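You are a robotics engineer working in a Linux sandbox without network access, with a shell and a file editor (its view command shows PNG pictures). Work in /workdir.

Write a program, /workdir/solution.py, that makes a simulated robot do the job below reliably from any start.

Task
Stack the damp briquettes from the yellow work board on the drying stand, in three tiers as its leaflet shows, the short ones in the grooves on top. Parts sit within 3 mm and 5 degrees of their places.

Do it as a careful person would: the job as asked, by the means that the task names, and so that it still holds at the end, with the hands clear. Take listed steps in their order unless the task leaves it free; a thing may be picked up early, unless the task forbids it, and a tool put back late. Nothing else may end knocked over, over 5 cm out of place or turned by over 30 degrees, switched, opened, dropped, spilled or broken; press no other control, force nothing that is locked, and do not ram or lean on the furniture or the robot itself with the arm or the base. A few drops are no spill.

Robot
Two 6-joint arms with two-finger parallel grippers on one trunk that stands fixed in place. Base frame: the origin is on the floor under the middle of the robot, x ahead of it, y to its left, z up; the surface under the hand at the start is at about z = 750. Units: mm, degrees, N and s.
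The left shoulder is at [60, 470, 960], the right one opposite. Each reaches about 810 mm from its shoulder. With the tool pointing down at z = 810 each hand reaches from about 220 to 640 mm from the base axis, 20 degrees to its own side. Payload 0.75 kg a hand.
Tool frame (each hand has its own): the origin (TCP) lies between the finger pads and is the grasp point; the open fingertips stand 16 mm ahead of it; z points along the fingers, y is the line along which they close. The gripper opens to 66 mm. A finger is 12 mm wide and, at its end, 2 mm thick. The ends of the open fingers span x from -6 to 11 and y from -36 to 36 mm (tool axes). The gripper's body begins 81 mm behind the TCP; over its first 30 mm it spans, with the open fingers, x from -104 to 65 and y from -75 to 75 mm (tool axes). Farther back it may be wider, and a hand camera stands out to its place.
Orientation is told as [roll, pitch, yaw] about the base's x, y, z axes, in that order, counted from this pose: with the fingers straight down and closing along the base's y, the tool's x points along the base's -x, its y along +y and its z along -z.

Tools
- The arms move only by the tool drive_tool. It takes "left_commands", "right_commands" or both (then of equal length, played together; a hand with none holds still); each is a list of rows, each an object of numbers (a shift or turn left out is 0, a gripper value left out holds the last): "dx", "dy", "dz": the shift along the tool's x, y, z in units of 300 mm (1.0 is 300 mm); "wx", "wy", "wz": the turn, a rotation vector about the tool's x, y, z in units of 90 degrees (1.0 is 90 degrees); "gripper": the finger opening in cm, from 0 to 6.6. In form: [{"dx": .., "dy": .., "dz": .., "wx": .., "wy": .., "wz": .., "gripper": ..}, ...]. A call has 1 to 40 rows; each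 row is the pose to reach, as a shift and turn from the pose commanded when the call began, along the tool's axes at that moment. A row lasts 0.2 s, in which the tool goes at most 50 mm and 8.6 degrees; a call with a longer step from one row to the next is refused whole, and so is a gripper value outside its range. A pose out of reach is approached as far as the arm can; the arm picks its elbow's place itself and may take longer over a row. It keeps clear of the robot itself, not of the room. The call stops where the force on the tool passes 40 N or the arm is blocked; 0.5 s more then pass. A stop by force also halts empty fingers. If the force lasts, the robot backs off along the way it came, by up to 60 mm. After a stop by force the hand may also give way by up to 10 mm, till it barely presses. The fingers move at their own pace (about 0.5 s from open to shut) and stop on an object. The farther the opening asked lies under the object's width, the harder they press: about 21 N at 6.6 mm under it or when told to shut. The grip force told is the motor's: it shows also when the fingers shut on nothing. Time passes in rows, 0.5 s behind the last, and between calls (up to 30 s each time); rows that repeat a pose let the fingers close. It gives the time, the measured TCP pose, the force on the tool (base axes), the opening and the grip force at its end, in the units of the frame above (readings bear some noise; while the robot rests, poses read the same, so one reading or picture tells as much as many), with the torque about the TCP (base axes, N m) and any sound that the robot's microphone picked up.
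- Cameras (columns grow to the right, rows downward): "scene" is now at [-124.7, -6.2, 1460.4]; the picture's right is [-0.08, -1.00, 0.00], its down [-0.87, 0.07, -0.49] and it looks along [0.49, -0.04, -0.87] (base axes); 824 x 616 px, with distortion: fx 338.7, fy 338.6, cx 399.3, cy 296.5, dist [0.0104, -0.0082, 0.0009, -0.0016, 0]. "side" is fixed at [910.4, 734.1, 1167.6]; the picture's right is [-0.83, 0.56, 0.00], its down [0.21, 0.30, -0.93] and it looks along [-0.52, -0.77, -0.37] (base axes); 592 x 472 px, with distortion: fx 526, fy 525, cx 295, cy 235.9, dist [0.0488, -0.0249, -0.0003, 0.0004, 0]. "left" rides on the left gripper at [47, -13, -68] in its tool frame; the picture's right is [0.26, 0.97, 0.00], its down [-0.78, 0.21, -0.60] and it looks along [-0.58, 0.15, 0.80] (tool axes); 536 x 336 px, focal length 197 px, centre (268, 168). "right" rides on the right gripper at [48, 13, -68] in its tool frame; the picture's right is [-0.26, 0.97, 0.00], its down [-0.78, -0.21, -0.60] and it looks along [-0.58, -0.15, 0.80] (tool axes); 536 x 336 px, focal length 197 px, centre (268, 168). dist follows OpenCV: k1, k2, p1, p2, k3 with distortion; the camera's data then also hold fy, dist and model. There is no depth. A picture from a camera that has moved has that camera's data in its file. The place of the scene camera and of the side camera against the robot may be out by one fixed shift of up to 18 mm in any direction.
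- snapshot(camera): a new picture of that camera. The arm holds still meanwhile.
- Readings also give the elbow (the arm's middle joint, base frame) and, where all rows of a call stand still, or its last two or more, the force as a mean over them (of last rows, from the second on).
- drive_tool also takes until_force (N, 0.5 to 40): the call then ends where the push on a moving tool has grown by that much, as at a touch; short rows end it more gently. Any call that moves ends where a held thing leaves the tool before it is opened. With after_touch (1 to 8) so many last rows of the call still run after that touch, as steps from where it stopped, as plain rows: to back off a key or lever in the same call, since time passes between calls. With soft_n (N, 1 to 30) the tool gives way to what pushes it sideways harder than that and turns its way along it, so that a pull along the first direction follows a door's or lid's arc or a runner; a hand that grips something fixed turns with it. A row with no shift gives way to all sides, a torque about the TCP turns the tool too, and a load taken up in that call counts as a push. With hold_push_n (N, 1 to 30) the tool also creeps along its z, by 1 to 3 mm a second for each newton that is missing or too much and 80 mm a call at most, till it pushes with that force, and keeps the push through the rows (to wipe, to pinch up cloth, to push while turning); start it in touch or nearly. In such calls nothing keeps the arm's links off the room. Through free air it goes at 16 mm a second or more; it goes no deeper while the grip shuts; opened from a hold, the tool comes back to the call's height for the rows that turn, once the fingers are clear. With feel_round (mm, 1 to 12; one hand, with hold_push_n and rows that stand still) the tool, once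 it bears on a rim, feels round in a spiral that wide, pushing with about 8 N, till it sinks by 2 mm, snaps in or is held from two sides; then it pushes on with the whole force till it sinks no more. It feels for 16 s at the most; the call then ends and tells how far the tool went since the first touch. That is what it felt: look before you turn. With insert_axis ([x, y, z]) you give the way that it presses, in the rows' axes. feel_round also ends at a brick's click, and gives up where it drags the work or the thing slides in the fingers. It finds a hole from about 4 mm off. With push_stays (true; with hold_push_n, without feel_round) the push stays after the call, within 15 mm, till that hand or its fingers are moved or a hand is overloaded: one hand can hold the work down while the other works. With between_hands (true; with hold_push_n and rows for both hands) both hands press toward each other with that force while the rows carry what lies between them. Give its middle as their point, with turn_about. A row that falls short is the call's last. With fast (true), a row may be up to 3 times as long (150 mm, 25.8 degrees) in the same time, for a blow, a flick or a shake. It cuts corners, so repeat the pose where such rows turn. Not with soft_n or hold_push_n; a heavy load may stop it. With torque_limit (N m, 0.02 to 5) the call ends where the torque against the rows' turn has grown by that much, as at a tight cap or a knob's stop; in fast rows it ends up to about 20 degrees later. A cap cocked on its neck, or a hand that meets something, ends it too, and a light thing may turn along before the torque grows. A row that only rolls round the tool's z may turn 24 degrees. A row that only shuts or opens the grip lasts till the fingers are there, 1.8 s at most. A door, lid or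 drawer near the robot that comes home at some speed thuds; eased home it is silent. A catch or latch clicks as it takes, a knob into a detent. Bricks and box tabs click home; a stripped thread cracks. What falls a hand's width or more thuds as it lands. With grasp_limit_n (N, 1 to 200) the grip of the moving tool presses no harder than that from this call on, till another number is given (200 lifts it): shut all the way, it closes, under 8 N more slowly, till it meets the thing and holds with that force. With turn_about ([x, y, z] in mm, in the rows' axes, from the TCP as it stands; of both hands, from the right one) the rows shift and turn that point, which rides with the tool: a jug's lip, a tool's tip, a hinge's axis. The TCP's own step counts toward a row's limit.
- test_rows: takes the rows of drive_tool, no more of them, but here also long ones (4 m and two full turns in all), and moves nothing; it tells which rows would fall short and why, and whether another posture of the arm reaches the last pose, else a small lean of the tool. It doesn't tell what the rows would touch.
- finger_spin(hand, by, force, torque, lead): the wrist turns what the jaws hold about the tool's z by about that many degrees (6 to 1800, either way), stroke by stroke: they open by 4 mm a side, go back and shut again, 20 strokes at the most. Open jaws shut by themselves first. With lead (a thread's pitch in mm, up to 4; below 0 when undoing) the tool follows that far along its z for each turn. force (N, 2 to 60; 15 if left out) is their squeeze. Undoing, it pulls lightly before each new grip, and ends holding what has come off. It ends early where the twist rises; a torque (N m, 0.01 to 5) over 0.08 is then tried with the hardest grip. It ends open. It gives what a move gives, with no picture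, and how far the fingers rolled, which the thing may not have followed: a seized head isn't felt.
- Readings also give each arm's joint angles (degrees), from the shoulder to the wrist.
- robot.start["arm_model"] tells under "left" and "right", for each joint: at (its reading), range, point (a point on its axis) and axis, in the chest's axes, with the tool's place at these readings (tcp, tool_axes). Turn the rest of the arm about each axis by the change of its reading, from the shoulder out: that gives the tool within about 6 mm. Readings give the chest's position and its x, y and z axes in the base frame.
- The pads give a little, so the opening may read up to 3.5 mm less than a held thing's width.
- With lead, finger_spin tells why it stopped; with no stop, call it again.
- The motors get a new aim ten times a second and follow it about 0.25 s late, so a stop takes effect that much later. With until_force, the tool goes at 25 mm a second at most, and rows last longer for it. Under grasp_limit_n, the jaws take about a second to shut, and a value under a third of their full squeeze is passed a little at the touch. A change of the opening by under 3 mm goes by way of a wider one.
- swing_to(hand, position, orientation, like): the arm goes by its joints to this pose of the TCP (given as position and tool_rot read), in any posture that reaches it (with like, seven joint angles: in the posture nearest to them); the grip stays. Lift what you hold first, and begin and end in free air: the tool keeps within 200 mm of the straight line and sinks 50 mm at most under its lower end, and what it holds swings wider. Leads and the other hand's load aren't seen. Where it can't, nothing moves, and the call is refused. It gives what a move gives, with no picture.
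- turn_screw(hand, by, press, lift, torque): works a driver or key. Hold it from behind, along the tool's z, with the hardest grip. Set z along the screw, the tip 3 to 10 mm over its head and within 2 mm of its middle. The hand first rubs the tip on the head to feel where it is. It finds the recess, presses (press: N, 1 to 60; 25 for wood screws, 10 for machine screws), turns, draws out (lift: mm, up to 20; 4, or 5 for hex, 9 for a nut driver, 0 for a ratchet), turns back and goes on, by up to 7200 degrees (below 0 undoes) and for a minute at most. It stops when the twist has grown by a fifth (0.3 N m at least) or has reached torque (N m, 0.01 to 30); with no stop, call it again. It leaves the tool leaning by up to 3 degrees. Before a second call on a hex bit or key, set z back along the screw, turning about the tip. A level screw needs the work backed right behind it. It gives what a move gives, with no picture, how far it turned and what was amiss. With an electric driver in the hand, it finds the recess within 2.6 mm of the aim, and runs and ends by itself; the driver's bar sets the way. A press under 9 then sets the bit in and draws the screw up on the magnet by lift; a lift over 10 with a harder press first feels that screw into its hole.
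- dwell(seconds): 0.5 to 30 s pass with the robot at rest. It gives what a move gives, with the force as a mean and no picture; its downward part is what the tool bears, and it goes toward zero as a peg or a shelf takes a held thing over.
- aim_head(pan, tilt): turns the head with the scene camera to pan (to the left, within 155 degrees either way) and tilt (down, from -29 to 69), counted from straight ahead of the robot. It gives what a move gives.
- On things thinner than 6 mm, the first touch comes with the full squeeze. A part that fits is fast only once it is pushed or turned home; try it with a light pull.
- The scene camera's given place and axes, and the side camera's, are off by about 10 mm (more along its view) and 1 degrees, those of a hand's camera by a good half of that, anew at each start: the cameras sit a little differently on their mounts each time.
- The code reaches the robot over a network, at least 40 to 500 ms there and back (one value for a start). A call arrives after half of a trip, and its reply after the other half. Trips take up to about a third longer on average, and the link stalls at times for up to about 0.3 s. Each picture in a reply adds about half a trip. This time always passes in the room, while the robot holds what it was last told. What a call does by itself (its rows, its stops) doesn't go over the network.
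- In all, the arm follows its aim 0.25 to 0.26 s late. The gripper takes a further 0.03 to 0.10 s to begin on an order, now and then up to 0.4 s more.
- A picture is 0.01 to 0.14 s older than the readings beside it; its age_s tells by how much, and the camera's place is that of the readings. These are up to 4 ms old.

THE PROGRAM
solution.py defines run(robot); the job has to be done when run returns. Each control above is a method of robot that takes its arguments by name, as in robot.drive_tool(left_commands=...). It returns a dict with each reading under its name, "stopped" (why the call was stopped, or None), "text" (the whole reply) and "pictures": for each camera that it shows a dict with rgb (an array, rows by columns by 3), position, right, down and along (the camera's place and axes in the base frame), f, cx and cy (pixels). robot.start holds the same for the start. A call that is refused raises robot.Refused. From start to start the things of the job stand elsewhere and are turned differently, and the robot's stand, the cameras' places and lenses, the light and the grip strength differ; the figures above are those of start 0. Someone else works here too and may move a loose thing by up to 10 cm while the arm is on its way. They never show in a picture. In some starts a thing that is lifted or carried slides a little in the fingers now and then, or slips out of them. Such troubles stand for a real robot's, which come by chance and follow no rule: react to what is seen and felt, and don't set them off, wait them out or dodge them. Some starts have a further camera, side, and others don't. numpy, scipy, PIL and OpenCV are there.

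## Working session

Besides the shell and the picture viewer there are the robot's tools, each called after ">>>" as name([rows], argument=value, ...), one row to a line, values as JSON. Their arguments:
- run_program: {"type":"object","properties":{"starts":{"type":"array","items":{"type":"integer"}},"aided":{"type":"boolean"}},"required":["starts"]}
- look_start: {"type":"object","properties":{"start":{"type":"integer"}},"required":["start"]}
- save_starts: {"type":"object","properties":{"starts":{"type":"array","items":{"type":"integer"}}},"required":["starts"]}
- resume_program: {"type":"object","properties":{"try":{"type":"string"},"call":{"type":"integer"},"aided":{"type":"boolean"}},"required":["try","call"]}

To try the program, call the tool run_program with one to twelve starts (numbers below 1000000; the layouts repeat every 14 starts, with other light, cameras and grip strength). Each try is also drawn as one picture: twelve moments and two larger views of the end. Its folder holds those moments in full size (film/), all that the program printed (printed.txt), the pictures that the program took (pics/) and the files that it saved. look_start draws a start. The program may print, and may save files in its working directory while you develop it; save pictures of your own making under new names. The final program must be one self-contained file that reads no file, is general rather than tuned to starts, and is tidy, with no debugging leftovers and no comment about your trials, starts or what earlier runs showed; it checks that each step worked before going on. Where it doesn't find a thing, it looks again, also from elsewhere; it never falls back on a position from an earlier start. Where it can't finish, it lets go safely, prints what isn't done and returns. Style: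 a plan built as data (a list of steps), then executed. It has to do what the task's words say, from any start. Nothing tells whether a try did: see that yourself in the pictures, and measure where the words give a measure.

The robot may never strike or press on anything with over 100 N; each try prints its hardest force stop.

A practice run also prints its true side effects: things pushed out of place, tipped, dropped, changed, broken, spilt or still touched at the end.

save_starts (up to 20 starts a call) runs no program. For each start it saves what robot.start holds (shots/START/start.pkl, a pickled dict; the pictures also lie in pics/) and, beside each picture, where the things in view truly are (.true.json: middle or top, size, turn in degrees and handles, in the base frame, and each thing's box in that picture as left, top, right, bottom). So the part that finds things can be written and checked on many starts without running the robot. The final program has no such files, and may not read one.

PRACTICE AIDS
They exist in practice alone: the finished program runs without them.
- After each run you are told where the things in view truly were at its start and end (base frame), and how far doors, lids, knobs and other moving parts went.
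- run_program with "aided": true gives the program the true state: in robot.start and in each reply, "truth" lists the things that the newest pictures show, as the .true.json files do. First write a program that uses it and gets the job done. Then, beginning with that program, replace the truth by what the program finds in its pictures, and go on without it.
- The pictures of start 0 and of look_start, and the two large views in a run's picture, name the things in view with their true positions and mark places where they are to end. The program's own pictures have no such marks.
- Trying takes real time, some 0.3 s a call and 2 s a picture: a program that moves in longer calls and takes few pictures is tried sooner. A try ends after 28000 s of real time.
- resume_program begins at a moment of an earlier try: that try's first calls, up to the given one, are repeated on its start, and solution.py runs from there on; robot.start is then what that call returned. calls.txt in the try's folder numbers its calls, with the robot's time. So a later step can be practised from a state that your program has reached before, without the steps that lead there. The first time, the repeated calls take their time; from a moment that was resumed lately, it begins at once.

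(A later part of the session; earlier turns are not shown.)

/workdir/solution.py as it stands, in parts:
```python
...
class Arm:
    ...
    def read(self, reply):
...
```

View /workdir/tmp/m1.png

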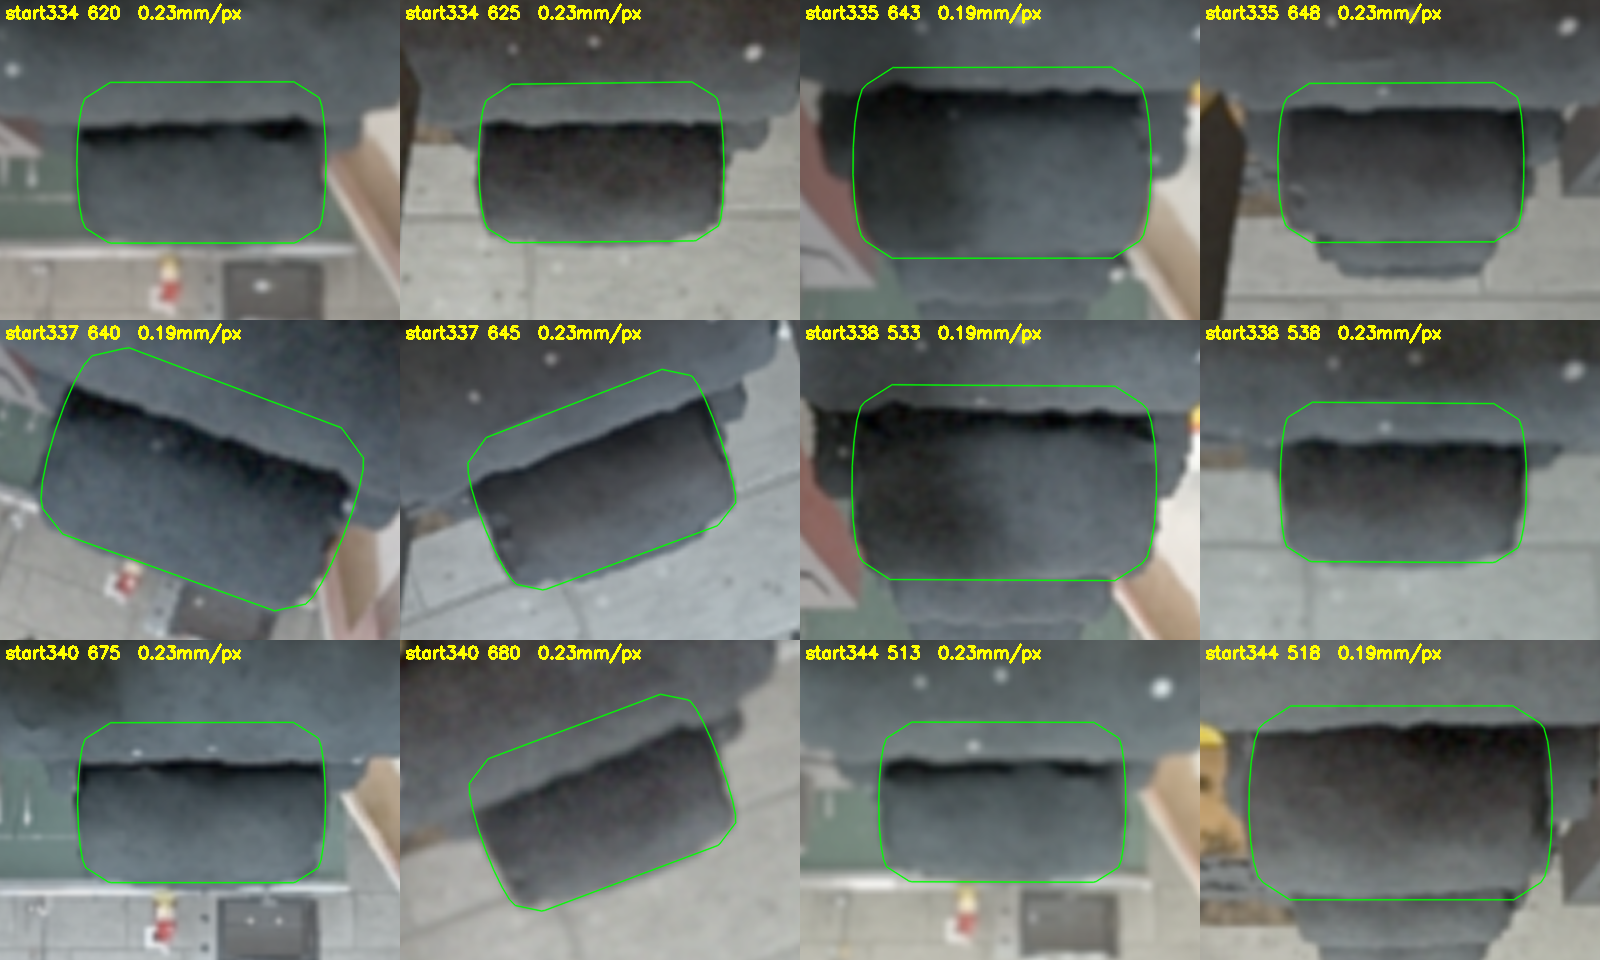

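```bash
cd /workdir; python3 build.py final && cp solution.py tmp/solution_026.py && python3 -c "import ast;ast.parse(open('solution.py').read())"; awk 'length>124' solution.py | wc -l; grep -n "open(\|pickle\|DEV\|truth" solution.py; sed -n 1,60p solution.py; cat src/b_shapes.py
```

```text
1868 lines
0
"""Stacks damp briquettes on a drying stand: three tiers of long ones on notched rails, and short ones on top.

PLAN lists the steps. For each part, the scene camera tells roughly what lies where; a planner picks the hand, the grip
and any stopovers on the board; and the hand's own camera guides the taking and the placing, and checks the result.
"""
import contextlib
import itertools
from collections import namedtuple

import cv2
import numpy as np
from scipy.spatial.transform import Rotation


class Trouble(Exception):
    """Something did not work out."""


class Slid(Trouble):
    """A held part may have slid in the fingers, so that the rest of its way has to be planned anew."""


# ---------------------------------------------------------------- poses (4 x 4, or arrays of them; mm and degrees)

X, Y, Z = np.eye(3)
DOWN = np.diag([-1.0, 1.0, -1.0])     # the tool's axes with the fingers straight down


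def pose(position=(0, 0, 0), axes=np.eye(3)):
    position = np.asarray(position, float)
    T = np.zeros(np.broadcast_shapes(position.shape[:-1], axes.shape[:-2]) + (4, 4))
    T[..., :3, :3], T[..., :3, 3], T[..., 3, 3] = axes, position, 1
    return T


def turn(axis, degrees):
    vector = np.asarray(axis, float) * np.asarray(degrees, float)[..., None]
    return Rotation.from_rotvec(vector.reshape(-1, 3), degrees=True).as_matrix().reshape(*vector.shape, 3)


def turned(axis, degrees):
    return pose(axes=turn(axis, degrees))


def turn_of(axes):
    """The rotation vector of a rotation matrix, in degrees."""
    return Rotation.from_matrix(axes.reshape(-1, 3, 3)).as_rotvec(degrees=True).reshape(axes.shape[:-1])


def inverse(T):
    return np.linalg.inv(T)


def apply(T, points):
    shift = T[:3, 3] if T.ndim == 2 else T[..., None, :3, 3]
    return np.asarray(points, float) @ np.swapaxes(T[..., :3, :3], -1, -2) + shift


def shifted(T, by):
    return pose(T[..., :3, 3] + by, T[..., :3, :3])


# ---------------------------------------------------------------- the things of the job (mm)
# A part's x axis runs along its length. A briquette's origin is its middle, a rail's is level with its feet.

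TABLE_TOP, BOARD_TOP = 750.0, 759.0     # these two heights define the program's world frame
BOARD_HALF = np.array([174.5, 329.5])
RADIUS, NOTCH_PITCH, RAIL_GAP, FIRST_TIER, TIER, PEG_AT = 17.5, 54.0, 56.0, 28.0, 56.0, 121.0


def rail_solids(y, foot, under, top):
    """Two legs with pegs, and between them a beam with teeth."""
    solids = [box((-108, y - 7, under), (108, y + 7, top), WOOD)]
    teeth = [((x - 18.8, 0), (x + 18.8, 0), (x, 13.8)) for x in (-NOTCH_PITCH, 0, NOTCH_PITCH)]
    for end in (-1, 1):
        x = end * PEG_AT
        solids += [box((x - 13, y - 13, foot), (x + 13, y + 13, top), WOOD),
                   lathe([(0, 5.3), (11.6, 5.3), (14.9, 3.1)], PEG, pose((x, y, top)), 12)]
        teeth.append(((end * 89, 0), (end * 104.4, 0), (end * 104.4, 10.9)))
    return solids + [Solid([[(x, y + face, top + z) for x, z in tooth] for face in (-7, 7)], WOOD) for tooth in teeth]


def briquette(name, half):
    profile = [(-half, 15), (5.1 - half, 18.2), (half - 5.1, 18.2), (half, 15)]
    return Shape(name, [lathe(profile, COAL, turned(Y, 90), 20)])


def finger(side):
    """A finger in the tool's axes, with its pad at y = 0. Only its first piece is exact."""
    def ring(z, back, front, inner, outer):
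        return [(front, side * inner, z), (back, side * inner, z), (back, side * outer, z), (front, side * outer, z)]

    tip, waist = ring(16, -1.1, 8.7, -0.1, 1.4), ring(-14, -12.2, 14.8, 3, 14.3)
    knee, root = ring(-38, -23, 22, 6, 30), ring(-81, -42, 22, 11, 62)
    return Shape("finger", [Solid([tip, waist], FINGER, spacing=1), Solid([waist, knee], FINGER, spacing=1e3),
                            Solid([knee, root], FINGER, spacing=1e3)])


LONG, SHORT = briquette("long briquette", 41.4), briquette("short briquette", 25.8)
RAIL = Shape("rail", rail_solids(0, 0, 45, TIER))
STAND = Shape("stand", [box((-139, -57, 0), (139, 57, 17), BLUE)]
              + rail_solids(-RAIL_GAP / 2, 17, 17, FIRST_TIER) + rail_solids(RAIL_GAP / 2, 17, 17, FIRST_TIER))
BOARD = Shape("board", [box((*-BOARD_HALF, TABLE_TOP - BOARD_TOP), (*BOARD_HALF, 0), YELLOW, spacing=5)])
TABLE = Shape("table", [box((0, -900, -300), (1000, 900, 0), ORANGE, spacing=1e4)])
LEAFLET = Shape("leaflet", [box((0, -214, 0), (191, 214, 4), NOTHING, spacing=1e4),
                            Solid([[(0, y, 0), (25, y, 0), (158, y, 268), (151, y, 268)] for y in (-214, 214)],
                                  NOTHING, spacing=1e4)])
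BIN = Shape("bin", [box((-220, -160, 0), (240, 160, 100), NOTHING, spacing=1e4)])
PLATFORM = Shape("robot's platform", [box((-400, -700, 700), (170, 700, 850), NOTHING, spacing=1e4)])
FINGERS = {side: finger(side) for side in (-1, 1)}
```

>>> run_program(starts=[400,401,402,403,404,405,406,407,408,409,410,411], aided=false)

```text
start 400: the program ran to its end; ended at 1122 s after 600 calls; force stops 0; side effects: none; picture: runs/026_start400/film.png
truly, at the start (base frame, mm): long damp briquette middle [274.0, 279.0, 776.0], turned -92.0 degrees; long damp briquette middle [330.0, 279.0, 776.0], turned 90.0 degrees; long damp briquette middle [386.0, 279.0, 776.0], turned -88.0 degrees; long damp briquette middle [428.0, 335.0, 776.0], turned -100.0 degrees; notched rail middle [423.0, 59.0, 794.0], turned -90.0 degrees; notched rail middle [470.0, 59.0, 794.0], turned -90.0 degrees; long damp briquette middle [579.0, 191.0, 776.0], turned 165.0 degrees; long damp briquette middle [511.0, 276.0, 776.0], turned 136.0 degrees; long damp briquette middle [274.0, -161.0, 776.0], turned -90.0 degrees; long damp briquette middle [265.0, -359.0, 767.0], turned 75.0 degrees; notched rail middle [517.0, 59.0, 794.0], turned -90.0 degrees; notched rail middle [611.0, 0.0, 785.0], turned -88.0 degrees; long damp briquette middle [310.0, -126.0, 776.0], turned -92.0 degrees; long damp briquette middle [407.0, -147.0, 776.0], turned 59.0 degrees; long damp briquette middle [498.0, -161.0, 776.0], turned 88.0 degrees; long damp briquette middle [554.0, -161.0, 776.0], turned -90.0 degrees
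truly, at the end (base frame, mm): long damp briquette middle [318.0, 86.0, 860.0], turned -180.0 degrees; long damp briquette middle [318.0, 86.0, 804.0], turned -180.0 degrees; long damp briquette middle [318.0, 32.0, 804.0], turned 1.0 degrees; long damp briquette middle [319.0, 140.0, 860.0], turned 0.0 degrees; notched rail middle [291.0, 59.0, 822.0], turned -90.0 degrees; notched rail middle [347.0, 59.0, 822.0], turned 90.0 degrees; long damp briquette middle [320.0, 140.0, 916.0], turned -180.0 degrees; long damp briquette middle [318.0, 140.0, 804.0], turned -179.0 degrees; long damp briquette middle [318.0, 31.0, 916.0], turned -180.0 degrees; long damp briquette middle [319.0, 32.0, 860.0], turned -180.0 degrees; notched rail middle [290.0, 59.0, 878.0], turned 90.0 degrees; notched rail middle [346.0, 59.0, 878.0], turned 90.0 degrees; long damp briquette middle [319.0, 86.0, 916.0], turned 0.0 degrees; long damp briquette middle [318.0, -22.0, 804.0], turned 0.0 degrees; long damp briquette middle [318.0, -22.0, 860.0], turned 0.0 degrees; long damp briquette middle [319.0, -23.0, 916.0], turned -179.0 degrees
third tier: the long briquette does not sit in its place
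third tier: the long briquette does not sit in its place
a long briquette has been pushed out of its place
All briquettes are stacked.

start 401: the program ran to its end; ended at 798 s after 507 calls; force stops 0; side effects: none; picture: runs/026_start401/film.png
truly, at the start (base frame, mm): long damp briquette middle [245.0, 261.0, 776.0], turned 86.0 degrees; long damp briquette middle [330.0, 229.0, 776.0], turned 90.0 degrees; long damp briquette middle [386.0, 229.0, 776.0], turned -88.0 degrees; long damp briquette middle [442.0, 229.0, 776.0], turned -91.0 degrees; notched rail middle [423.0, 9.0, 794.0], turned -90.0 degrees; notched rail middle [470.0, 9.0, 794.0], turned -90.0 degrees; long damp briquette middle [498.0, 229.0, 776.0], turned 91.0 degrees; long damp briquette middle [561.0, 238.0, 776.0], turned 76.0 degrees; long damp briquette middle [274.0, -211.0, 776.0], turned -90.0 degrees; long damp briquette middle [330.0, -211.0, 776.0], turned 92.0 degrees; notched rail middle [517.0, 9.0, 794.0], turned -90.0 degrees; notched rail middle [564.0, 9.0, 794.0], turned -90.0 degrees; long damp briquette middle [386.0, -211.0, 776.0], turned -91.0 degrees; long damp briquette middle [442.0, -211.0, 776.0], turned -89.0 degrees; long damp briquette middle [658.0, -224.0, 767.0], turned -2.0 degrees; long damp briquette middle [615.0, -14.0, 767.0], turned -80.0 degrees
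truly, at the end (base frame, mm): long damp briquette middle [320.0, 36.0, 916.0], turned 1.0 degrees; long damp briquette middle [320.0, 90.0, 804.0], turned -179.0 degrees; long damp briquette middle [319.0, 35.0, 804.0], turned 1.0 degrees; long damp briquette middle [318.0, 36.0, 860.0], turned 0.0 degrees; notched rail middle [291.0, 9.0, 822.0], turned -90.0 degrees; notched rail middle [347.0, 9.0, 822.0], turned -90.0 degrees; long damp briquette middle [319.0, 90.0, 860.0], turned 179.0 degrees; long damp briquette middle [319.0, 90.0, 916.0], turned -179.0 degrees; long damp briquette middle [318.0, -72.0, 804.0], turned -180.0 degrees; long damp briquette middle [318.0, -17.0, 804.0], turned 1.0 degrees; notched rail middle [347.0, 8.0, 878.0], turned -90.0 degrees; notched rail middle [291.0, 9.0, 878.0], turned -90.0 degrees; long damp briquette middle [319.0, -18.0, 860.0], turned 0.0 degrees; long damp briquette middle [320.0, -73.0, 860.0], turned 179.0 degrees; long damp briquette middle [319.0, -73.0, 916.0], turned 0.0 degrees; long damp briquette middle [319.0, -17.0, 916.0], turned 0.0 degrees
All briquettes are stacked.

start 402: the program ran to its end; ended at 966 s after 569 calls; force stops 0; side effects: none; picture: runs/026_start402/film.png
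truly, at the start (base frame, mm): long damp briquette middle [274.0, 329.0, 776.0], turned -92.0 degrees; long damp briquette middle [330.0, 329.0, 776.0], turned 90.0 degrees; long damp briquette middle [386.0, 329.0, 776.0], turned -88.0 degrees; long damp briquette middle [442.0, 329.0, 776.0], turned -91.0 degrees; notched rail middle [423.0, 109.0, 794.0], turned -90.0 degrees; notched rail middle [470.0, 109.0, 794.0], turned -90.0 degrees; long damp briquette middle [485.0, 329.0, 776.0], turned -87.0 degrees; long damp briquette middle [552.0, 349.0, 776.0], turned 62.0 degrees; long damp briquette middle [292.0, -112.0, 776.0], turned -162.0 degrees; long damp briquette middle [280.0, -314.0, 767.0], turned -40.0 degrees; notched rail middle [517.0, 109.0, 794.0], turned -90.0 degrees; notched rail middle [564.0, 109.0, 794.0], turned -90.0 degrees; long damp briquette middle [386.0, -111.0, 776.0], turned -91.0 degrees; long damp briquette middle [442.0, -111.0, 776.0], turned -89.0 degrees; long damp briquette middle [498.0, -111.0, 776.0], turned 88.0 degrees; long damp briquette middle [670.0, -163.0, 767.0], turned 65.0 degrees
truly, at the end (base frame, mm): long damp briquette middle [319.0, 29.0, 804.0], turned 1.0 degrees; long damp briquette middle [319.0, 190.0, 804.0], turned -180.0 degrees; long damp briquette middle [318.0, 136.0, 804.0], turned 1.0 degrees; long damp briquette middle [319.0, 136.0, 860.0], turned 1.0 degrees; notched rail middle [291.0, 109.0, 822.0], turned -90.0 degrees; notched rail middle [347.0, 109.0, 822.0], turned -90.0 degrees; long damp briquette middle [319.0, 190.0, 860.0], turned 1.0 degrees; long damp briquette middle [319.0, 82.0, 804.0], turned -179.0 degrees; long damp briquette middle [319.0, 82.0, 860.0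], turned 0.0 degrees; long damp briquette middle [320.0, 28.0, 860.0], turned -179.0 degrees; notched rail middle [291.0, 109.0, 878.0], turned 90.0 degrees; notched rail middle [347.0, 110.0, 878.0], turned 90.0 degrees; long damp briquette middle [319.0, 136.0, 916.0], turned -178.0 degrees; long damp briquette middle [319.0, 29.0, 916.0], turned -179.0 degrees; long damp briquette middle [320.0, 190.0, 916.0], turned 0.0 degrees; long damp briquette middle [319.0, 83.0, 916.0], turned -1.0 degrees
outer grooves: the fingers did not close properly on the short briquette
outer grooves: the fingers did not close properly on the short briquette
All briquettes are stacked.

start 403: the program ran to its end; ended at 1166 s after 543 calls; force stops 0; side effects: none; picture: runs/026_start403/film.png
truly, at the start (base frame, mm): long damp briquette middle [262.0, 420.0, 776.0], turned -94.0 degrees; long damp briquette middle [330.0, 379.0, 776.0], turned 90.0 degrees; long damp briquette middle [386.0, 379.0, 776.0], turned -88.0 degrees; long damp briquette middle [442.0, 379.0, 776.0], turned -91.0 degrees; notched rail middle [423.0, 159.0, 794.0], turned -90.0 degrees; notched rail middle [470.0, 159.0, 794.0], turned -90.0 degrees; long damp briquette middle [498.0, 379.0, 776.0], turned 91.0 degrees; long damp briquette middle [556.0, 424.0, 776.0], turned -114.0 degrees; long damp briquette middle [274.0, -61.0, 776.0], turned -90.0 degrees; long damp briquette middle [330.0, -61.0, 776.0], turned 92.0 degrees; notched rail middle [517.0, 159.0, 794.0], turned -90.0 degrees; notched rail middle [564.0, 159.0, 794.0], turned -90.0 degrees; long damp briquette middle [386.0, -61.0, 776.0], turned -91.0 degrees; long damp briquette middle [442.0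, -61.0, 776.0], turned -89.0 degrees; long damp briquette middle [498.0, -61.0, 776.0], turned 88.0 degrees; long damp briquette middle [679.0, -72.0, 767.0], turned 166.0 degrees
truly, at the end (base frame, mm): long damp briquette middle [320.0, 78.0, 804.0], turned 1.0 degrees; long damp briquette middle [318.0, 239.0, 804.0], turned 180.0 degrees; long damp briquette middle [318.0, 186.0, 804.0], turned 1.0 degrees; long damp briquette middle [318.0, 132.0, 804.0], turned 1.0 degrees; notched rail middle [291.0, 158.0, 822.0], turned -90.0 degrees; notched rail middle [347.0, 158.0, 822.0], turned -90.0 degrees; long damp briquette middle [319.0, 186.0, 860.0], turned -179.0 degrees; long damp briquette middle [320.0, 240.0, 860.0], turned 1.0 degrees; long damp briquette middle [319.0, 132.0, 860.0], turned 1.0 degrees; long damp briquette middle [318.0, 240.0, 916.0], turned -179.0 degrees; notched rail middle [290.0, 158.0, 878.0], turned 90.0 degrees; notched rail middle [347.0, 159.0, 878.0], turned 90.0 degrees; long damp briquette middle [320.0, 77.0, 916.0], turned 0.0 degrees; long damp briquette middle [318.0, 78.0, 860.0], turned -178.0 degrees; long damp briquette middle [320.0, 186.0, 916.0], turned 0.0 degrees; long damp briquette middle [319.0, 131.0, 916.0], turned 0.0 degrees
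All briquettes are stacked.

start 404: the program ran to its end; ended at 955 s after 539 calls; force stops 0; side effects: none; picture: runs/026_start404/film.png
truly, at the start (base frame, mm): long damp briquette middle [324.0, 279.0, 776.0], turned -92.0 degrees; long damp briquette middle [380.0, 279.0, 776.0], turned 90.0 degrees; long damp briquette middle [436.0, 279.0, 776.0], turned -88.0 degrees; long damp briquette middle [492.0, 279.0, 776.0], turned -91.0 degrees; notched rail middle [473.0, 59.0, 794.0], turned -90.0 degrees; notched rail middle [520.0, 59.0, 794.0], turned -90.0 degrees; long damp briquette middle [548.0, 279.0, 776.0], turned 91.0 degrees; long damp briquette middle [604.0, 279.0, 776.0], turned -92.0 degrees; long damp briquette middle [324.0, -161.0, 776.0], turned -90.0 degrees; long damp briquette middle [380.0, -161.0, 776.0], turned 92.0 degrees; notched rail middle [567.0, 59.0, 794.0], turned -90.0 degrees; notched rail middle [599.0, 19.0, 794.0], turned -89.0 degrees; long damp briquette middle [436.0, -161.0, 776.0], turned -91.0 degrees; long damp briquette middle [492.0, -161.0, 776.0], turned -89.0 degrees; long damp briquette middle [548.0, -161.0, 776.0], turned 88.0 degrees; long damp briquette middle [692.0, -159.0, 767.0], turned -117.0 degrees
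truly, at the end (base frame, mm): long damp briquette middle [370.0, 140.0, 804.0], turned 0.0 degrees; long damp briquette middle [369.0, 86.0, 804.0], turned -179.0 degrees; long damp briquette middle [369.0, 32.0, 804.0], turned 0.0 degrees; long damp briquette middle [369.0, 140.0, 860.0], turned 1.0 degrees; notched rail middle [341.0, 59.0, 822.0], turned -90.0 degrees; notched rail middle [398.0, 58.0, 822.0], turned -90.0 degrees; long damp briquette middle [369.0, 86.0, 860.0], turned -179.0 degrees; long damp briquette middle [369.0, 32.0, 860.0], turned 1.0 degrees; long damp briquette middle [369.0, -22.0, 804.0], turned -180.0 degrees; long damp briquette middle [369.0, -24.0, 916.0], turned 0.0 degrees; notched rail middle [398.0, 58.0, 878.0], turned -90.0 degrees; notched rail middle [340.0, 59.0, 878.0], turned 90.0 degrees; long damp briquette middle [369.0, 86.0, 916.0], turned -179.0 degrees; long damp briquette middle [369.0, -22.0, 860.0], turned -180.0 degrees; long damp briquette middle [370.0, 32.0, 916.0], turned 0.0 degrees; long damp briquette middle [370.0, 139.0, 916.0], turned -179.0 degrees
outer grooves: the right arm has no free way
outer grooves: the right arm has no free way
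All briquettes are stacked.

start 405: the program ran to its end; ended at 965 s after 578 calls; force stops 0; side effects: none; picture: runs/026_start405/film.png
truly, at the start (base frame, mm): long damp briquette middle [274.0, 279.0, 776.0], turned -92.0 degrees; long damp briquette middle [330.0, 279.0, 776.0], turned 90.0 degrees; long damp briquette middle [386.0, 279.0, 776.0], turned -88.0 degrees; long damp briquette middle [442.0, 279.0, 776.0], turned -91.0 degrees; notched rail middle [423.0, 59.0, 794.0], turned -90.0 degrees; notched rail middle [470.0, 59.0, 794.0], turned -90.0 degrees; long damp briquette middle [498.0, 279.0, 776.0], turned 91.0 degrees; long damp briquette middle [554.0, 279.0, 776.0], turned -92.0 degrees; long damp briquette middle [274.0, -161.0, 776.0], turned -90.0 degrees; long damp briquette middle [330.0, -161.0, 776.0], turned 92.0 degrees; notched rail middle [517.0, 59.0, 794.0], turned -90.0 degrees; notched rail middle [637.0, 77.0, 763.0], turned -95.0 degrees; long damp briquette middle [386.0, -161.0, 776.0], turned -91.0 degrees; long damp briquette middle [442.0, -161.0, 776.0], turned -89.0 degrees; long damp briquette middle [498.0, -161.0, 776.0], turned 88.0 degrees; long damp briquette middle [621.0, -174.0, 772.0], turned -151.0 degrees
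truly, at the end (base frame, mm): long damp briquette middle [318.0, 32.0, 860.0], turned -180.0 degrees; long damp briquette middle [318.0, 139.0, 804.0], turned -180.0 degrees; long damp briquette middle [319.0, 86.0, 804.0], turned 1.0 degrees; long damp briquette middle [319.0, 32.0, 804.0], turned 0.0 degrees; notched rail middle [291.0, 59.0, 822.0], turned -90.0 degrees; notched rail middle [346.0, 59.0, 822.0], turned 90.0 degrees; long damp briquette middle [319.0, 140.0, 860.0], turned -179.0 degrees; long damp briquette middle [318.0, 87.0, 860.0], turned 1.0 degrees; long damp briquette middle [319.0, -22.0, 804.0], turned -179.0 degrees; long damp briquette middle [319.0, 32.0, 916.0], turned 1.0 degrees; notched rail middle [290.0, 59.0, 878.0], turned 90.0 degrees; notched rail middle [346.0, 59.0, 878.0], turned 90.0 degrees; long damp briquette middle [319.0, 86.0, 916.0], turned 0.0 degrees; long damp briquette middle [319.0, -22.0, 860.0], turned -179.0 degrees; long damp briquette middle [318.0, -22.0, 916.0], turned 1.0 degrees; long damp briquette middle [318.0, 140.0, 916.0], turned -180.0 degrees
outer grooves: it is not clear how the short briquette sits in the hand
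outer grooves: it is not clear how the short briquette sits in the hand
All briquettes are stacked.

start 406: the program ran to its end; ended at 974 s after 519 calls; force stops 0; side effects: none; picture: runs/026_start406/film.png
truly, at the start (base frame, mm): long damp briquette middle [274.0, 329.0, 776.0], turned -92.0 degrees; long damp briquette middle [330.0, 329.0, 776.0], turned 90.0 degrees; long damp briquette middle [386.0, 329.0, 776.0], turned -88.0 degrees; long damp briquette middle [442.0, 329.0, 776.0], turned -91.0 degrees; notched rail middle [423.0, 109.0, 794.0], turned -90.0 degrees; notched rail middle [470.0, 109.0, 794.0], turned -90.0 degrees; long damp briquette middle [498.0, 329.0, 776.0], turned 91.0 degrees; long damp briquette middle [554.0, 329.0, 776.0], turned -92.0 degrees; long damp briquette middle [274.0, -111.0, 776.0], turned -90.0 degrees; long damp briquette middle [330.0, -111.0, 776.0], turned 92.0 degrees; notched rail middle [557.0, 113.0, 794.0], turned -88.0 degrees; notched rail middle [641.0, -24.0, 785.0], turned -91.0 degrees; long damp briquette middle [386.0, -111.0, 776.0], turned -91.0 degrees; long damp briquette middle [305.0, -321.0, 767.0], turned -68.0 degrees; long damp briquette middle [498.0, -111.0, 776.0], turned 88.0 degrees; long damp briquette middle [554.0, -111.0, 776.0], turned -90.0 degrees
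truly, at the end (base frame, mm): long damp briquette middle [319.0, 190.0, 804.0], turned 0.0 degrees; long damp briquette middle [319.0, 82.0, 804.0], turned -180.0 degrees; long damp briquette middle [318.0, 136.0, 804.0], turned 0.0 degrees; long damp briquette middle [318.0, 190.0, 860.0], turned 1.0 degrees; notched rail middle [291.0, 108.0, 822.0], turned -90.0 degrees; notched rail middle [347.0, 109.0, 822.0], turned -90.0 degrees; long damp briquette middle [319.0, 28.0, 804.0], turned -179.0 degrees; long damp briquette middle [319.0, 136.0, 860.0], turned 1.0 degrees; long damp briquette middle [320.0, 189.0, 916.0], turned -180.0 degrees; long damp briquette middle [319.0, 137.0, 916.0], turned 1.0 degrees; notched rail middle [290.0, 109.0, 878.0], turned 90.0 degrees; notched rail middle [347.0, 109.0, 878.0], turned 90.0 degrees; long damp briquette middle [319.0, 82.0, 860.0], turned -180.0 degrees; long damp briquette middle [320.0, 28.0, 860.0], turned 0.0 degrees; long damp briquette middle [319.0, 27.0, 916.0], turned 0.0 degrees; long damp briquette middle [319.0, 81.0, 917.0], turned -179.0 degrees
All briquettes are stacked.

start 407: the program ran to its end; ended at 968 s after 550 calls; force stops 0; side effects: none; picture: runs/026_start407/film.png
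truly, at the start (base frame, mm): long damp briquette middle [324.0, 329.0, 776.0], turned -92.0 degrees; long damp briquette middle [380.0, 329.0, 776.0], turned 90.0 degrees; long damp briquette middle [436.0, 329.0, 776.0], turned -88.0 degrees; long damp briquette middle [492.0, 329.0, 776.0], turned -91.0 degrees; notched rail middle [473.0, 109.0, 794.0], turned -90.0 degrees; notched rail middle [520.0, 109.0, 794.0], turned -90.0 degrees; long damp briquette middle [548.0, 329.0, 776.0], turned 91.0 degrees; long damp briquette middle [604.0, 329.0, 776.0], turned -92.0 degrees; long damp briquette middle [324.0, -111.0, 776.0], turned -90.0 degrees; long damp briquette middle [380.0, -111.0, 776.0], turned 92.0 degrees; notched rail middle [567.0, 109.0, 794.0], turned -90.0 degrees; notched rail middle [614.0, 109.0, 794.0], turned -90.0 degrees; long damp briquette middle [436.0, -111.0, 776.0], turned -91.0 degrees; long damp briquette middle [492.0, -111.0, 776.0], turned -89.0 degrees; long damp briquette middle [712.0, -149.0, 767.0], turned 172.0 degrees; long damp briquette middle [604.0, -111.0, 776.0], turned -90.0 degrees
truly, at the end (base frame, mm): long damp briquette middle [370.0, 189.0, 804.0], turned 1.0 degrees; long damp briquette middle [370.0, 136.0, 804.0], turned -179.0 degrees; long damp briquette middle [369.0, 82.0, 804.0], turned 1.0 degrees; long damp briquette middle [370.0, 191.0, 860.0], turned 0.0 degrees; notched rail middle [341.0, 108.0, 822.0], turned -90.0 degrees; notched rail middle [398.0, 109.0, 822.0], turned 90.0 degrees; long damp briquette middle [369.0, 29.0, 804.0], turned -179.0 degrees; long damp briquette middle [370.0, 136.0, 860.0], turned 0.0 degrees; long damp briquette middle [369.0, 82.0, 860.0],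 turned 0.0 degrees; long damp briquette middle [370.0, 136.0, 916.0], turned 1.0 degrees; notched rail middle [341.0, 108.0, 878.0], turned 90.0 degrees; notched rail middle [398.0, 109.0, 878.0], turned -90.0 degrees; long damp briquette middle [369.0, 28.0, 916.0], turned -179.0 degrees; long damp briquette middle [369.0, 29.0, 860.0], turned -180.0 degrees; long damp briquette middle [370.0, 81.0, 916.0], turned 1.0 degrees; long damp briquette middle [370.0, 189.0, 916.0], turned -180.0 degrees
third tier: the right arm has no free way
All briquettes are stacked.

start 408: the program ran to its end; ended at 962 s after 521 calls; force stops 0; side effects: none; picture: runs/026_start408/film.png
truly, at the start (base frame, mm): long damp briquette middle [274.0, 279.0, 776.0], turned -92.0 degrees; long damp briquette middle [330.0, 279.0, 776.0], turned 90.0 degrees; long damp briquette middle [386.0, 279.0, 776.0], turned -88.0 degrees; long damp briquette middle [442.0, 279.0, 776.0], turned -91.0 degrees; notched rail middle [423.0, 59.0, 794.0], turned -90.0 degrees; notched rail middle [470.0, 59.0, 794.0], turned -90.0 degrees; long damp briquette middle [486.0, 346.0, 776.0], turned 86.0 degrees; long damp briquette middle [554.0, 279.0, 776.0], turned -92.0 degrees; long damp briquette middle [274.0, -161.0, 776.0], turned -90.0 degrees; long damp briquette middle [330.0, -161.0, 776.0], turned 92.0 degrees; notched rail middle [517.0, 59.0, 794.0], turned -90.0 degrees; notched rail middle [564.0, 59.0, 794.0], turned -90.0 degrees; long damp briquette middle [386.0, -161.0, 776.0], turned -91.0 degrees; long damp briquette middle [442.0, -161.0, 776.0], turned -89.0 degrees; long damp briquette middle [522.0, -128.0, 776.0], turned 56.0 degrees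; long damp briquette middle [652.0, -209.0, 767.0], turned 5.0 degrees
truly, at the end (base frame, mm): long damp briquette middle [319.0, 31.0, 860.0], turned -179.0 degrees; long damp briquette middle [320.0, 140.0, 804.0], turned -179.0 degrees; long damp briquette middle [319.0, 86.0, 804.0], turned 0.0 degrees; long damp briquette middle [320.0, 33.0, 804.0], turned 1.0 degrees; notched rail middle [290.0, 60.0, 822.0], turned -90.0 degrees; notched rail middle [347.0, 58.0, 822.0], turned -90.0 degrees; long damp briquette middle [319.0, 86.0, 860.0], turned 1.0 degrees; long damp briquette middle [319.0, 140.0, 860.0], turned 1.0 degrees; long damp briquette middle [319.0, -22.0, 804.0], turned -180.0 degrees; long damp briquette middle [319.0, 139.0, 916.0], turned 0.0 degrees; notched rail middle [290.0, 59.0, 878.0], turned 90.0 degrees; notched rail middle [347.0, 59.0, 878.0], turned -90.0 degrees; long damp briquette middle [319.0, 31.0, 916.0], turned -178.0 degrees; long damp briquette middle [320.0, -22.0, 860.0], turned -179.0 degrees; long damp briquette middle [319.0, -23.0, 916.0], turned 1.0 degrees; long damp briquette middle [319.0, 87.0, 916.0], turned 1.0 degrees
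All briquettes are stacked.

start 409: the program ran to its end; ended at 1033 s after 574 calls; force stops 0; side effects: none; picture: runs/026_start409/film.png
truly, at the start (base frame, mm): long damp briquette middle [252.0, 430.0, 776.0], turned -81.0 degrees; long damp briquette middle [330.0, 379.0, 776.0], turned 90.0 degrees; long damp briquette middle [386.0, 379.0, 776.0], turned -88.0 degrees; long damp briquette middle [424.0, 438.0, 776.0], turned -89.0 degrees; notched rail middle [423.0, 159.0, 794.0], turned -90.0 degrees; notched rail middle [470.0, 159.0, 794.0], turned -90.0 degrees; long damp briquette middle [498.0, 379.0, 776.0], turned 91.0 degrees; long damp briquette middle [554.0, 379.0, 776.0], turned -92.0 degrees; long damp briquette middle [274.0, -61.0, 776.0], turned -90.0 degrees; long damp briquette middle [330.0, -61.0, 776.0], turned 92.0 degrees; notched rail middle [517.0, 159.0, 794.0], turned -90.0 degrees; notched rail middle [580.0, 175.0, 794.0], turned 93.0 degrees; long damp briquette middle [386.0, -61.0, 776.0], turned -91.0 degrees; long damp briquette middle [442.0, -61.0, 776.0], turned -89.0 degrees; long damp briquette middle [498.0, -61.0, 776.0], turned 88.0 degrees; long damp briquette middle [665.0, -75.0, 767.0], turned -31.0 degrees
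truly, at the end (base frame, mm): long damp briquette middle [319.0, 132.0, 860.0], turned -179.0 degrees; long damp briquette middle [319.0, 240.0, 804.0], turned -179.0 degrees; long damp briquette middle [319.0, 186.0, 804.0], turned 1.0 degrees; long damp briquette middle [320.0, 240.0, 860.0], turned 1.0 degrees; notched rail middle [291.0, 160.0, 822.0], turned -90.0 degrees; notched rail middle [347.0, 160.0, 822.0], turned -90.0 degrees; long damp briquette middle [318.0, 132.0, 804.0], turned -179.0 degrees; long damp briquette middle [318.0, 78.0, 804.0], turned 1.0 degrees; long damp briquette middle [319.0, 78.0, 860.0], turned -179.0 degrees; long damp briquette middle [318.0, 186.0, 860.0], turned 0.0 degrees; notched rail middle [291.0, 159.0, 878.0], turned -90.0 degrees; notched rail middle [347.0, 159.0, 878.0], turned -90.0 degrees; long damp briquette middle [318.0, 132.0, 916.0], turned 1.0 degrees; long damp briquette middle [319.0, 79.0, 916.0], turned -180.0 degrees; long damp briquette middle [319.0, 241.0, 916.0], turned 0.0 degrees; long damp briquette middle [318.0, 186.0, 916.0], turned -179.0 degrees
second tier: the long briquette does not sit in its place
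All briquettes are stacked.

start 410: the program ran to its end; ended at 1375 s after 682 calls; force stops 0; side effects: none; picture: runs/026_start410/film.png
truly, at the start (base frame, mm): long damp briquette middle [346.0, 293.0, 776.0], turned 79.0 degrees; long damp briquette middle [430.0, 279.0, 776.0], turned 90.0 degrees; long damp briquette middle [486.0, 279.0, 776.0], turned -88.0 degrees; long damp briquette middle [542.0, 279.0, 776.0], turned -91.0 degrees; notched rail middle [523.0, 59.0, 794.0], turned -90.0 degrees; notched rail middle [570.0, 59.0, 794.0], turned -90.0 degrees; long damp briquette middle [598.0, 279.0, 776.0], turned 91.0 degrees; long damp briquette middle [654.0, 279.0, 776.0], turned -92.0 degrees; long damp briquette middle [374.0, -161.0, 776.0], turned -90.0 degrees; long damp briquette middle [430.0, -161.0, 776.0], turned 92.0 degrees; notched rail middle [617.0, 59.0, 794.0], turned -90.0 degrees; notched rail middle [664.0, 59.0, 794.0], turned -90.0 degrees; long damp briquette middle [486.0, -161.0, 776.0], turned -91.0 degrees; long damp briquette middle [558.0, -148.0, 776.0], turned -152.0 degrees; long damp briquette middle [739.0, -181.0, 767.0], turned -60.0 degrees; long damp briquette middle [654.0, -161.0, 776.0], turned -90.0 degrees
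truly, at the end (base frame, mm): long damp briquette middle [418.0, 140.0, 860.0], turned -180.0 degrees; long damp briquette middle [420.0, 140.0, 804.0], turned -180.0 degrees; long damp briquette middle [418.0, 86.0, 804.0], turned 1.0 degrees; long damp briquette middle [418.0, 33.0, 804.0], turned 1.0 degrees; notched rail middle [447.0, 59.0, 822.0], turned -90.0 degrees; notched rail middle [391.0, 58.0, 822.0], turned -90.0 degrees; long damp briquette middle [419.0, 86.0, 860.0], turned -180.0 degrees; long damp briquette middle [418.0, 32.0, 860.0], turned 1.0 degrees; long damp briquette middle [420.0, -21.0, 804.0], turned 1.0 degrees; long damp briquette middle [419.0, 85.0, 916.0], turned 0.0 degrees; notched rail middle [391.0, 58.0, 878.0], turned 90.0 degrees; notched rail middle [448.0, 59.0, 878.0], turned 90.0 degrees; long damp briquette middle [419.0, -22.0, 916.0], turned -178.0 degrees; long damp briquette middle [419.0, -22.0, 860.0], turned -179.0 degrees; long damp briquette middle [418.0, 140.0, 916.0], turned 0.0 degrees; long damp briquette middle [419.0, 32.0, 916.0], turned -179.0 degrees
All briquettes are stacked.

start 411: the program ran to its end; ended at 958 s after 563 calls; force stops 0; side effects: none; picture: runs/026_start411/film.png
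truly, at the start (base frame, mm): long damp briquette middle [274.0, 279.0, 776.0], turned -92.0 degrees; long damp briquette middle [330.0, 279.0, 776.0], turned 90.0 degrees; long damp briquette middle [386.0, 279.0, 776.0], turned -88.0 degrees; long damp briquette middle [442.0, 279.0, 776.0], turned -91.0 degrees; notched rail middle [423.0, 59.0, 794.0], turned -90.0 degrees; notched rail middle [470.0, 59.0, 794.0], turned -90.0 degrees; long damp briquette middle [498.0, 279.0, 776.0], turned 91.0 degrees; long damp briquette middle [554.0, 279.0, 776.0], turned -92.0 degrees; long damp briquette middle [279.0, -236.0, 776.0], turned 3.0 degrees; long damp briquette middle [264.0, -147.0, 776.0], turned -20.0 degrees; notched rail middle [517.0, 59.0, 794.0], turned -90.0 degrees; notched rail middle [564.0, 59.0, 794.0], turned -90.0 degrees; long damp briquette middle [386.0, -161.0, 776.0], turned -91.0 degrees; long damp briquette middle [442.0, -161.0, 776.0], turned -89.0 degrees; long damp briquette middle [521.0, -158.0, 776.0], turned 148.0 degrees; long damp briquette middle [680.0, -166.0, 767.0], turned -127.0 degrees
truly, at the end (base frame, mm): long damp briquette middle [319.0, 31.0, 860.0], turned -180.0 degrees; long damp briquette middle [318.0, 140.0, 804.0], turned -179.0 degrees; long damp briquette middle [319.0, 86.0, 804.0], turned 1.0 degrees; long damp briquette middle [318.0, 33.0, 804.0], turned 0.0 degrees; notched rail middle [291.0, 59.0, 822.0], turned -90.0 degrees; notched rail middle [347.0, 58.0, 822.0], turned 90.0 degrees; long damp briquette middle [319.0, 140.0, 860.0], turned -180.0 degrees; long damp briquette middle [319.0, 86.0, 860.0], turned 0.0 degrees; long damp briquette middle [318.0, -22.0, 804.0], turned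 1.0 degrees; long damp briquette middle [318.0, 140.0, 916.0], turned -179.0 degrees; notched rail middle [291.0, 58.0, 878.0], turned 90.0 degrees; notched rail middle [348.0, 58.0, 878.0], turned -90.0 degrees; long damp briquette middle [318.0, 31.0, 916.0], turned -179.0 degrees; long damp briquette middle [320.0, -22.0, 860.0], turned 180.0 degrees; long damp briquette middle [320.0, -24.0, 916.0], turned -179.0 degrees; long damp briquette middle [319.0, 87.0, 916.0], turned -180.0 degrees
All briquettes are stacked.
```

```bash
cd /workdir; cat tmp/ends.py; ls runs | tail -15; cmp solution.py tmp/solution_026.py && echo same
```

```text
# last hand picture of each try of a run, brightened
import sys,glob,cv2,numpy as np
ims=[]
for r in sorted(glob.glob('/workdir/runs/%s_*'%sys.argv[1])):
    fs=sorted((f for f in glob.glob(r+'/pics/*.png') if f.endswith(('left.png','right.png'))),key=lambda f:int(f.split('/')[-1].split('_')[0]))
    im=(255*(cv2.imread(fs[-1])/255)**0.55).astype(np.uint8)
    cv2.putText(im,r.split('start')[1],(5,22),0,0.7,(0,255,255),2); ims.append(im)
while len(ims)%3: ims.append(ims[0]*0)
cv2.imwrite('/workdir/tmp/m1.png',np.vstack([np.hstack(ims[i:i+3]) for i in range(0,len(ims),3)]))
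025_start342
025_start343
025_start344
026_start400
026_start401
026_start402
026_start403
026_start404
026_start405
026_start406
026_start407
026_start408
026_start409
026_start410
026_start411
same
```

```bash
cd /workdir; python3 tmp/ends.py 026; ls runs/026_start400 runs/026_start400/film; ls runs/026_start400/pics | tail -8
```

```text
runs/026_start400:
calls.txt
film
film.png
pics
printed.txt
solution.py

runs/026_start400/film:
00_0s.png
01_56s.png
02_96s.png
03_187s.png
04_275s.png
05_395s.png
06_480s.png
07_573s.png
08_661s.png
09_811s.png
10_946s.png
11_1122s.png
633_right.json
633_right.png
636_right.json
636_right.png
641_right.json
641_right.png
644_right.json
644_right.png
```

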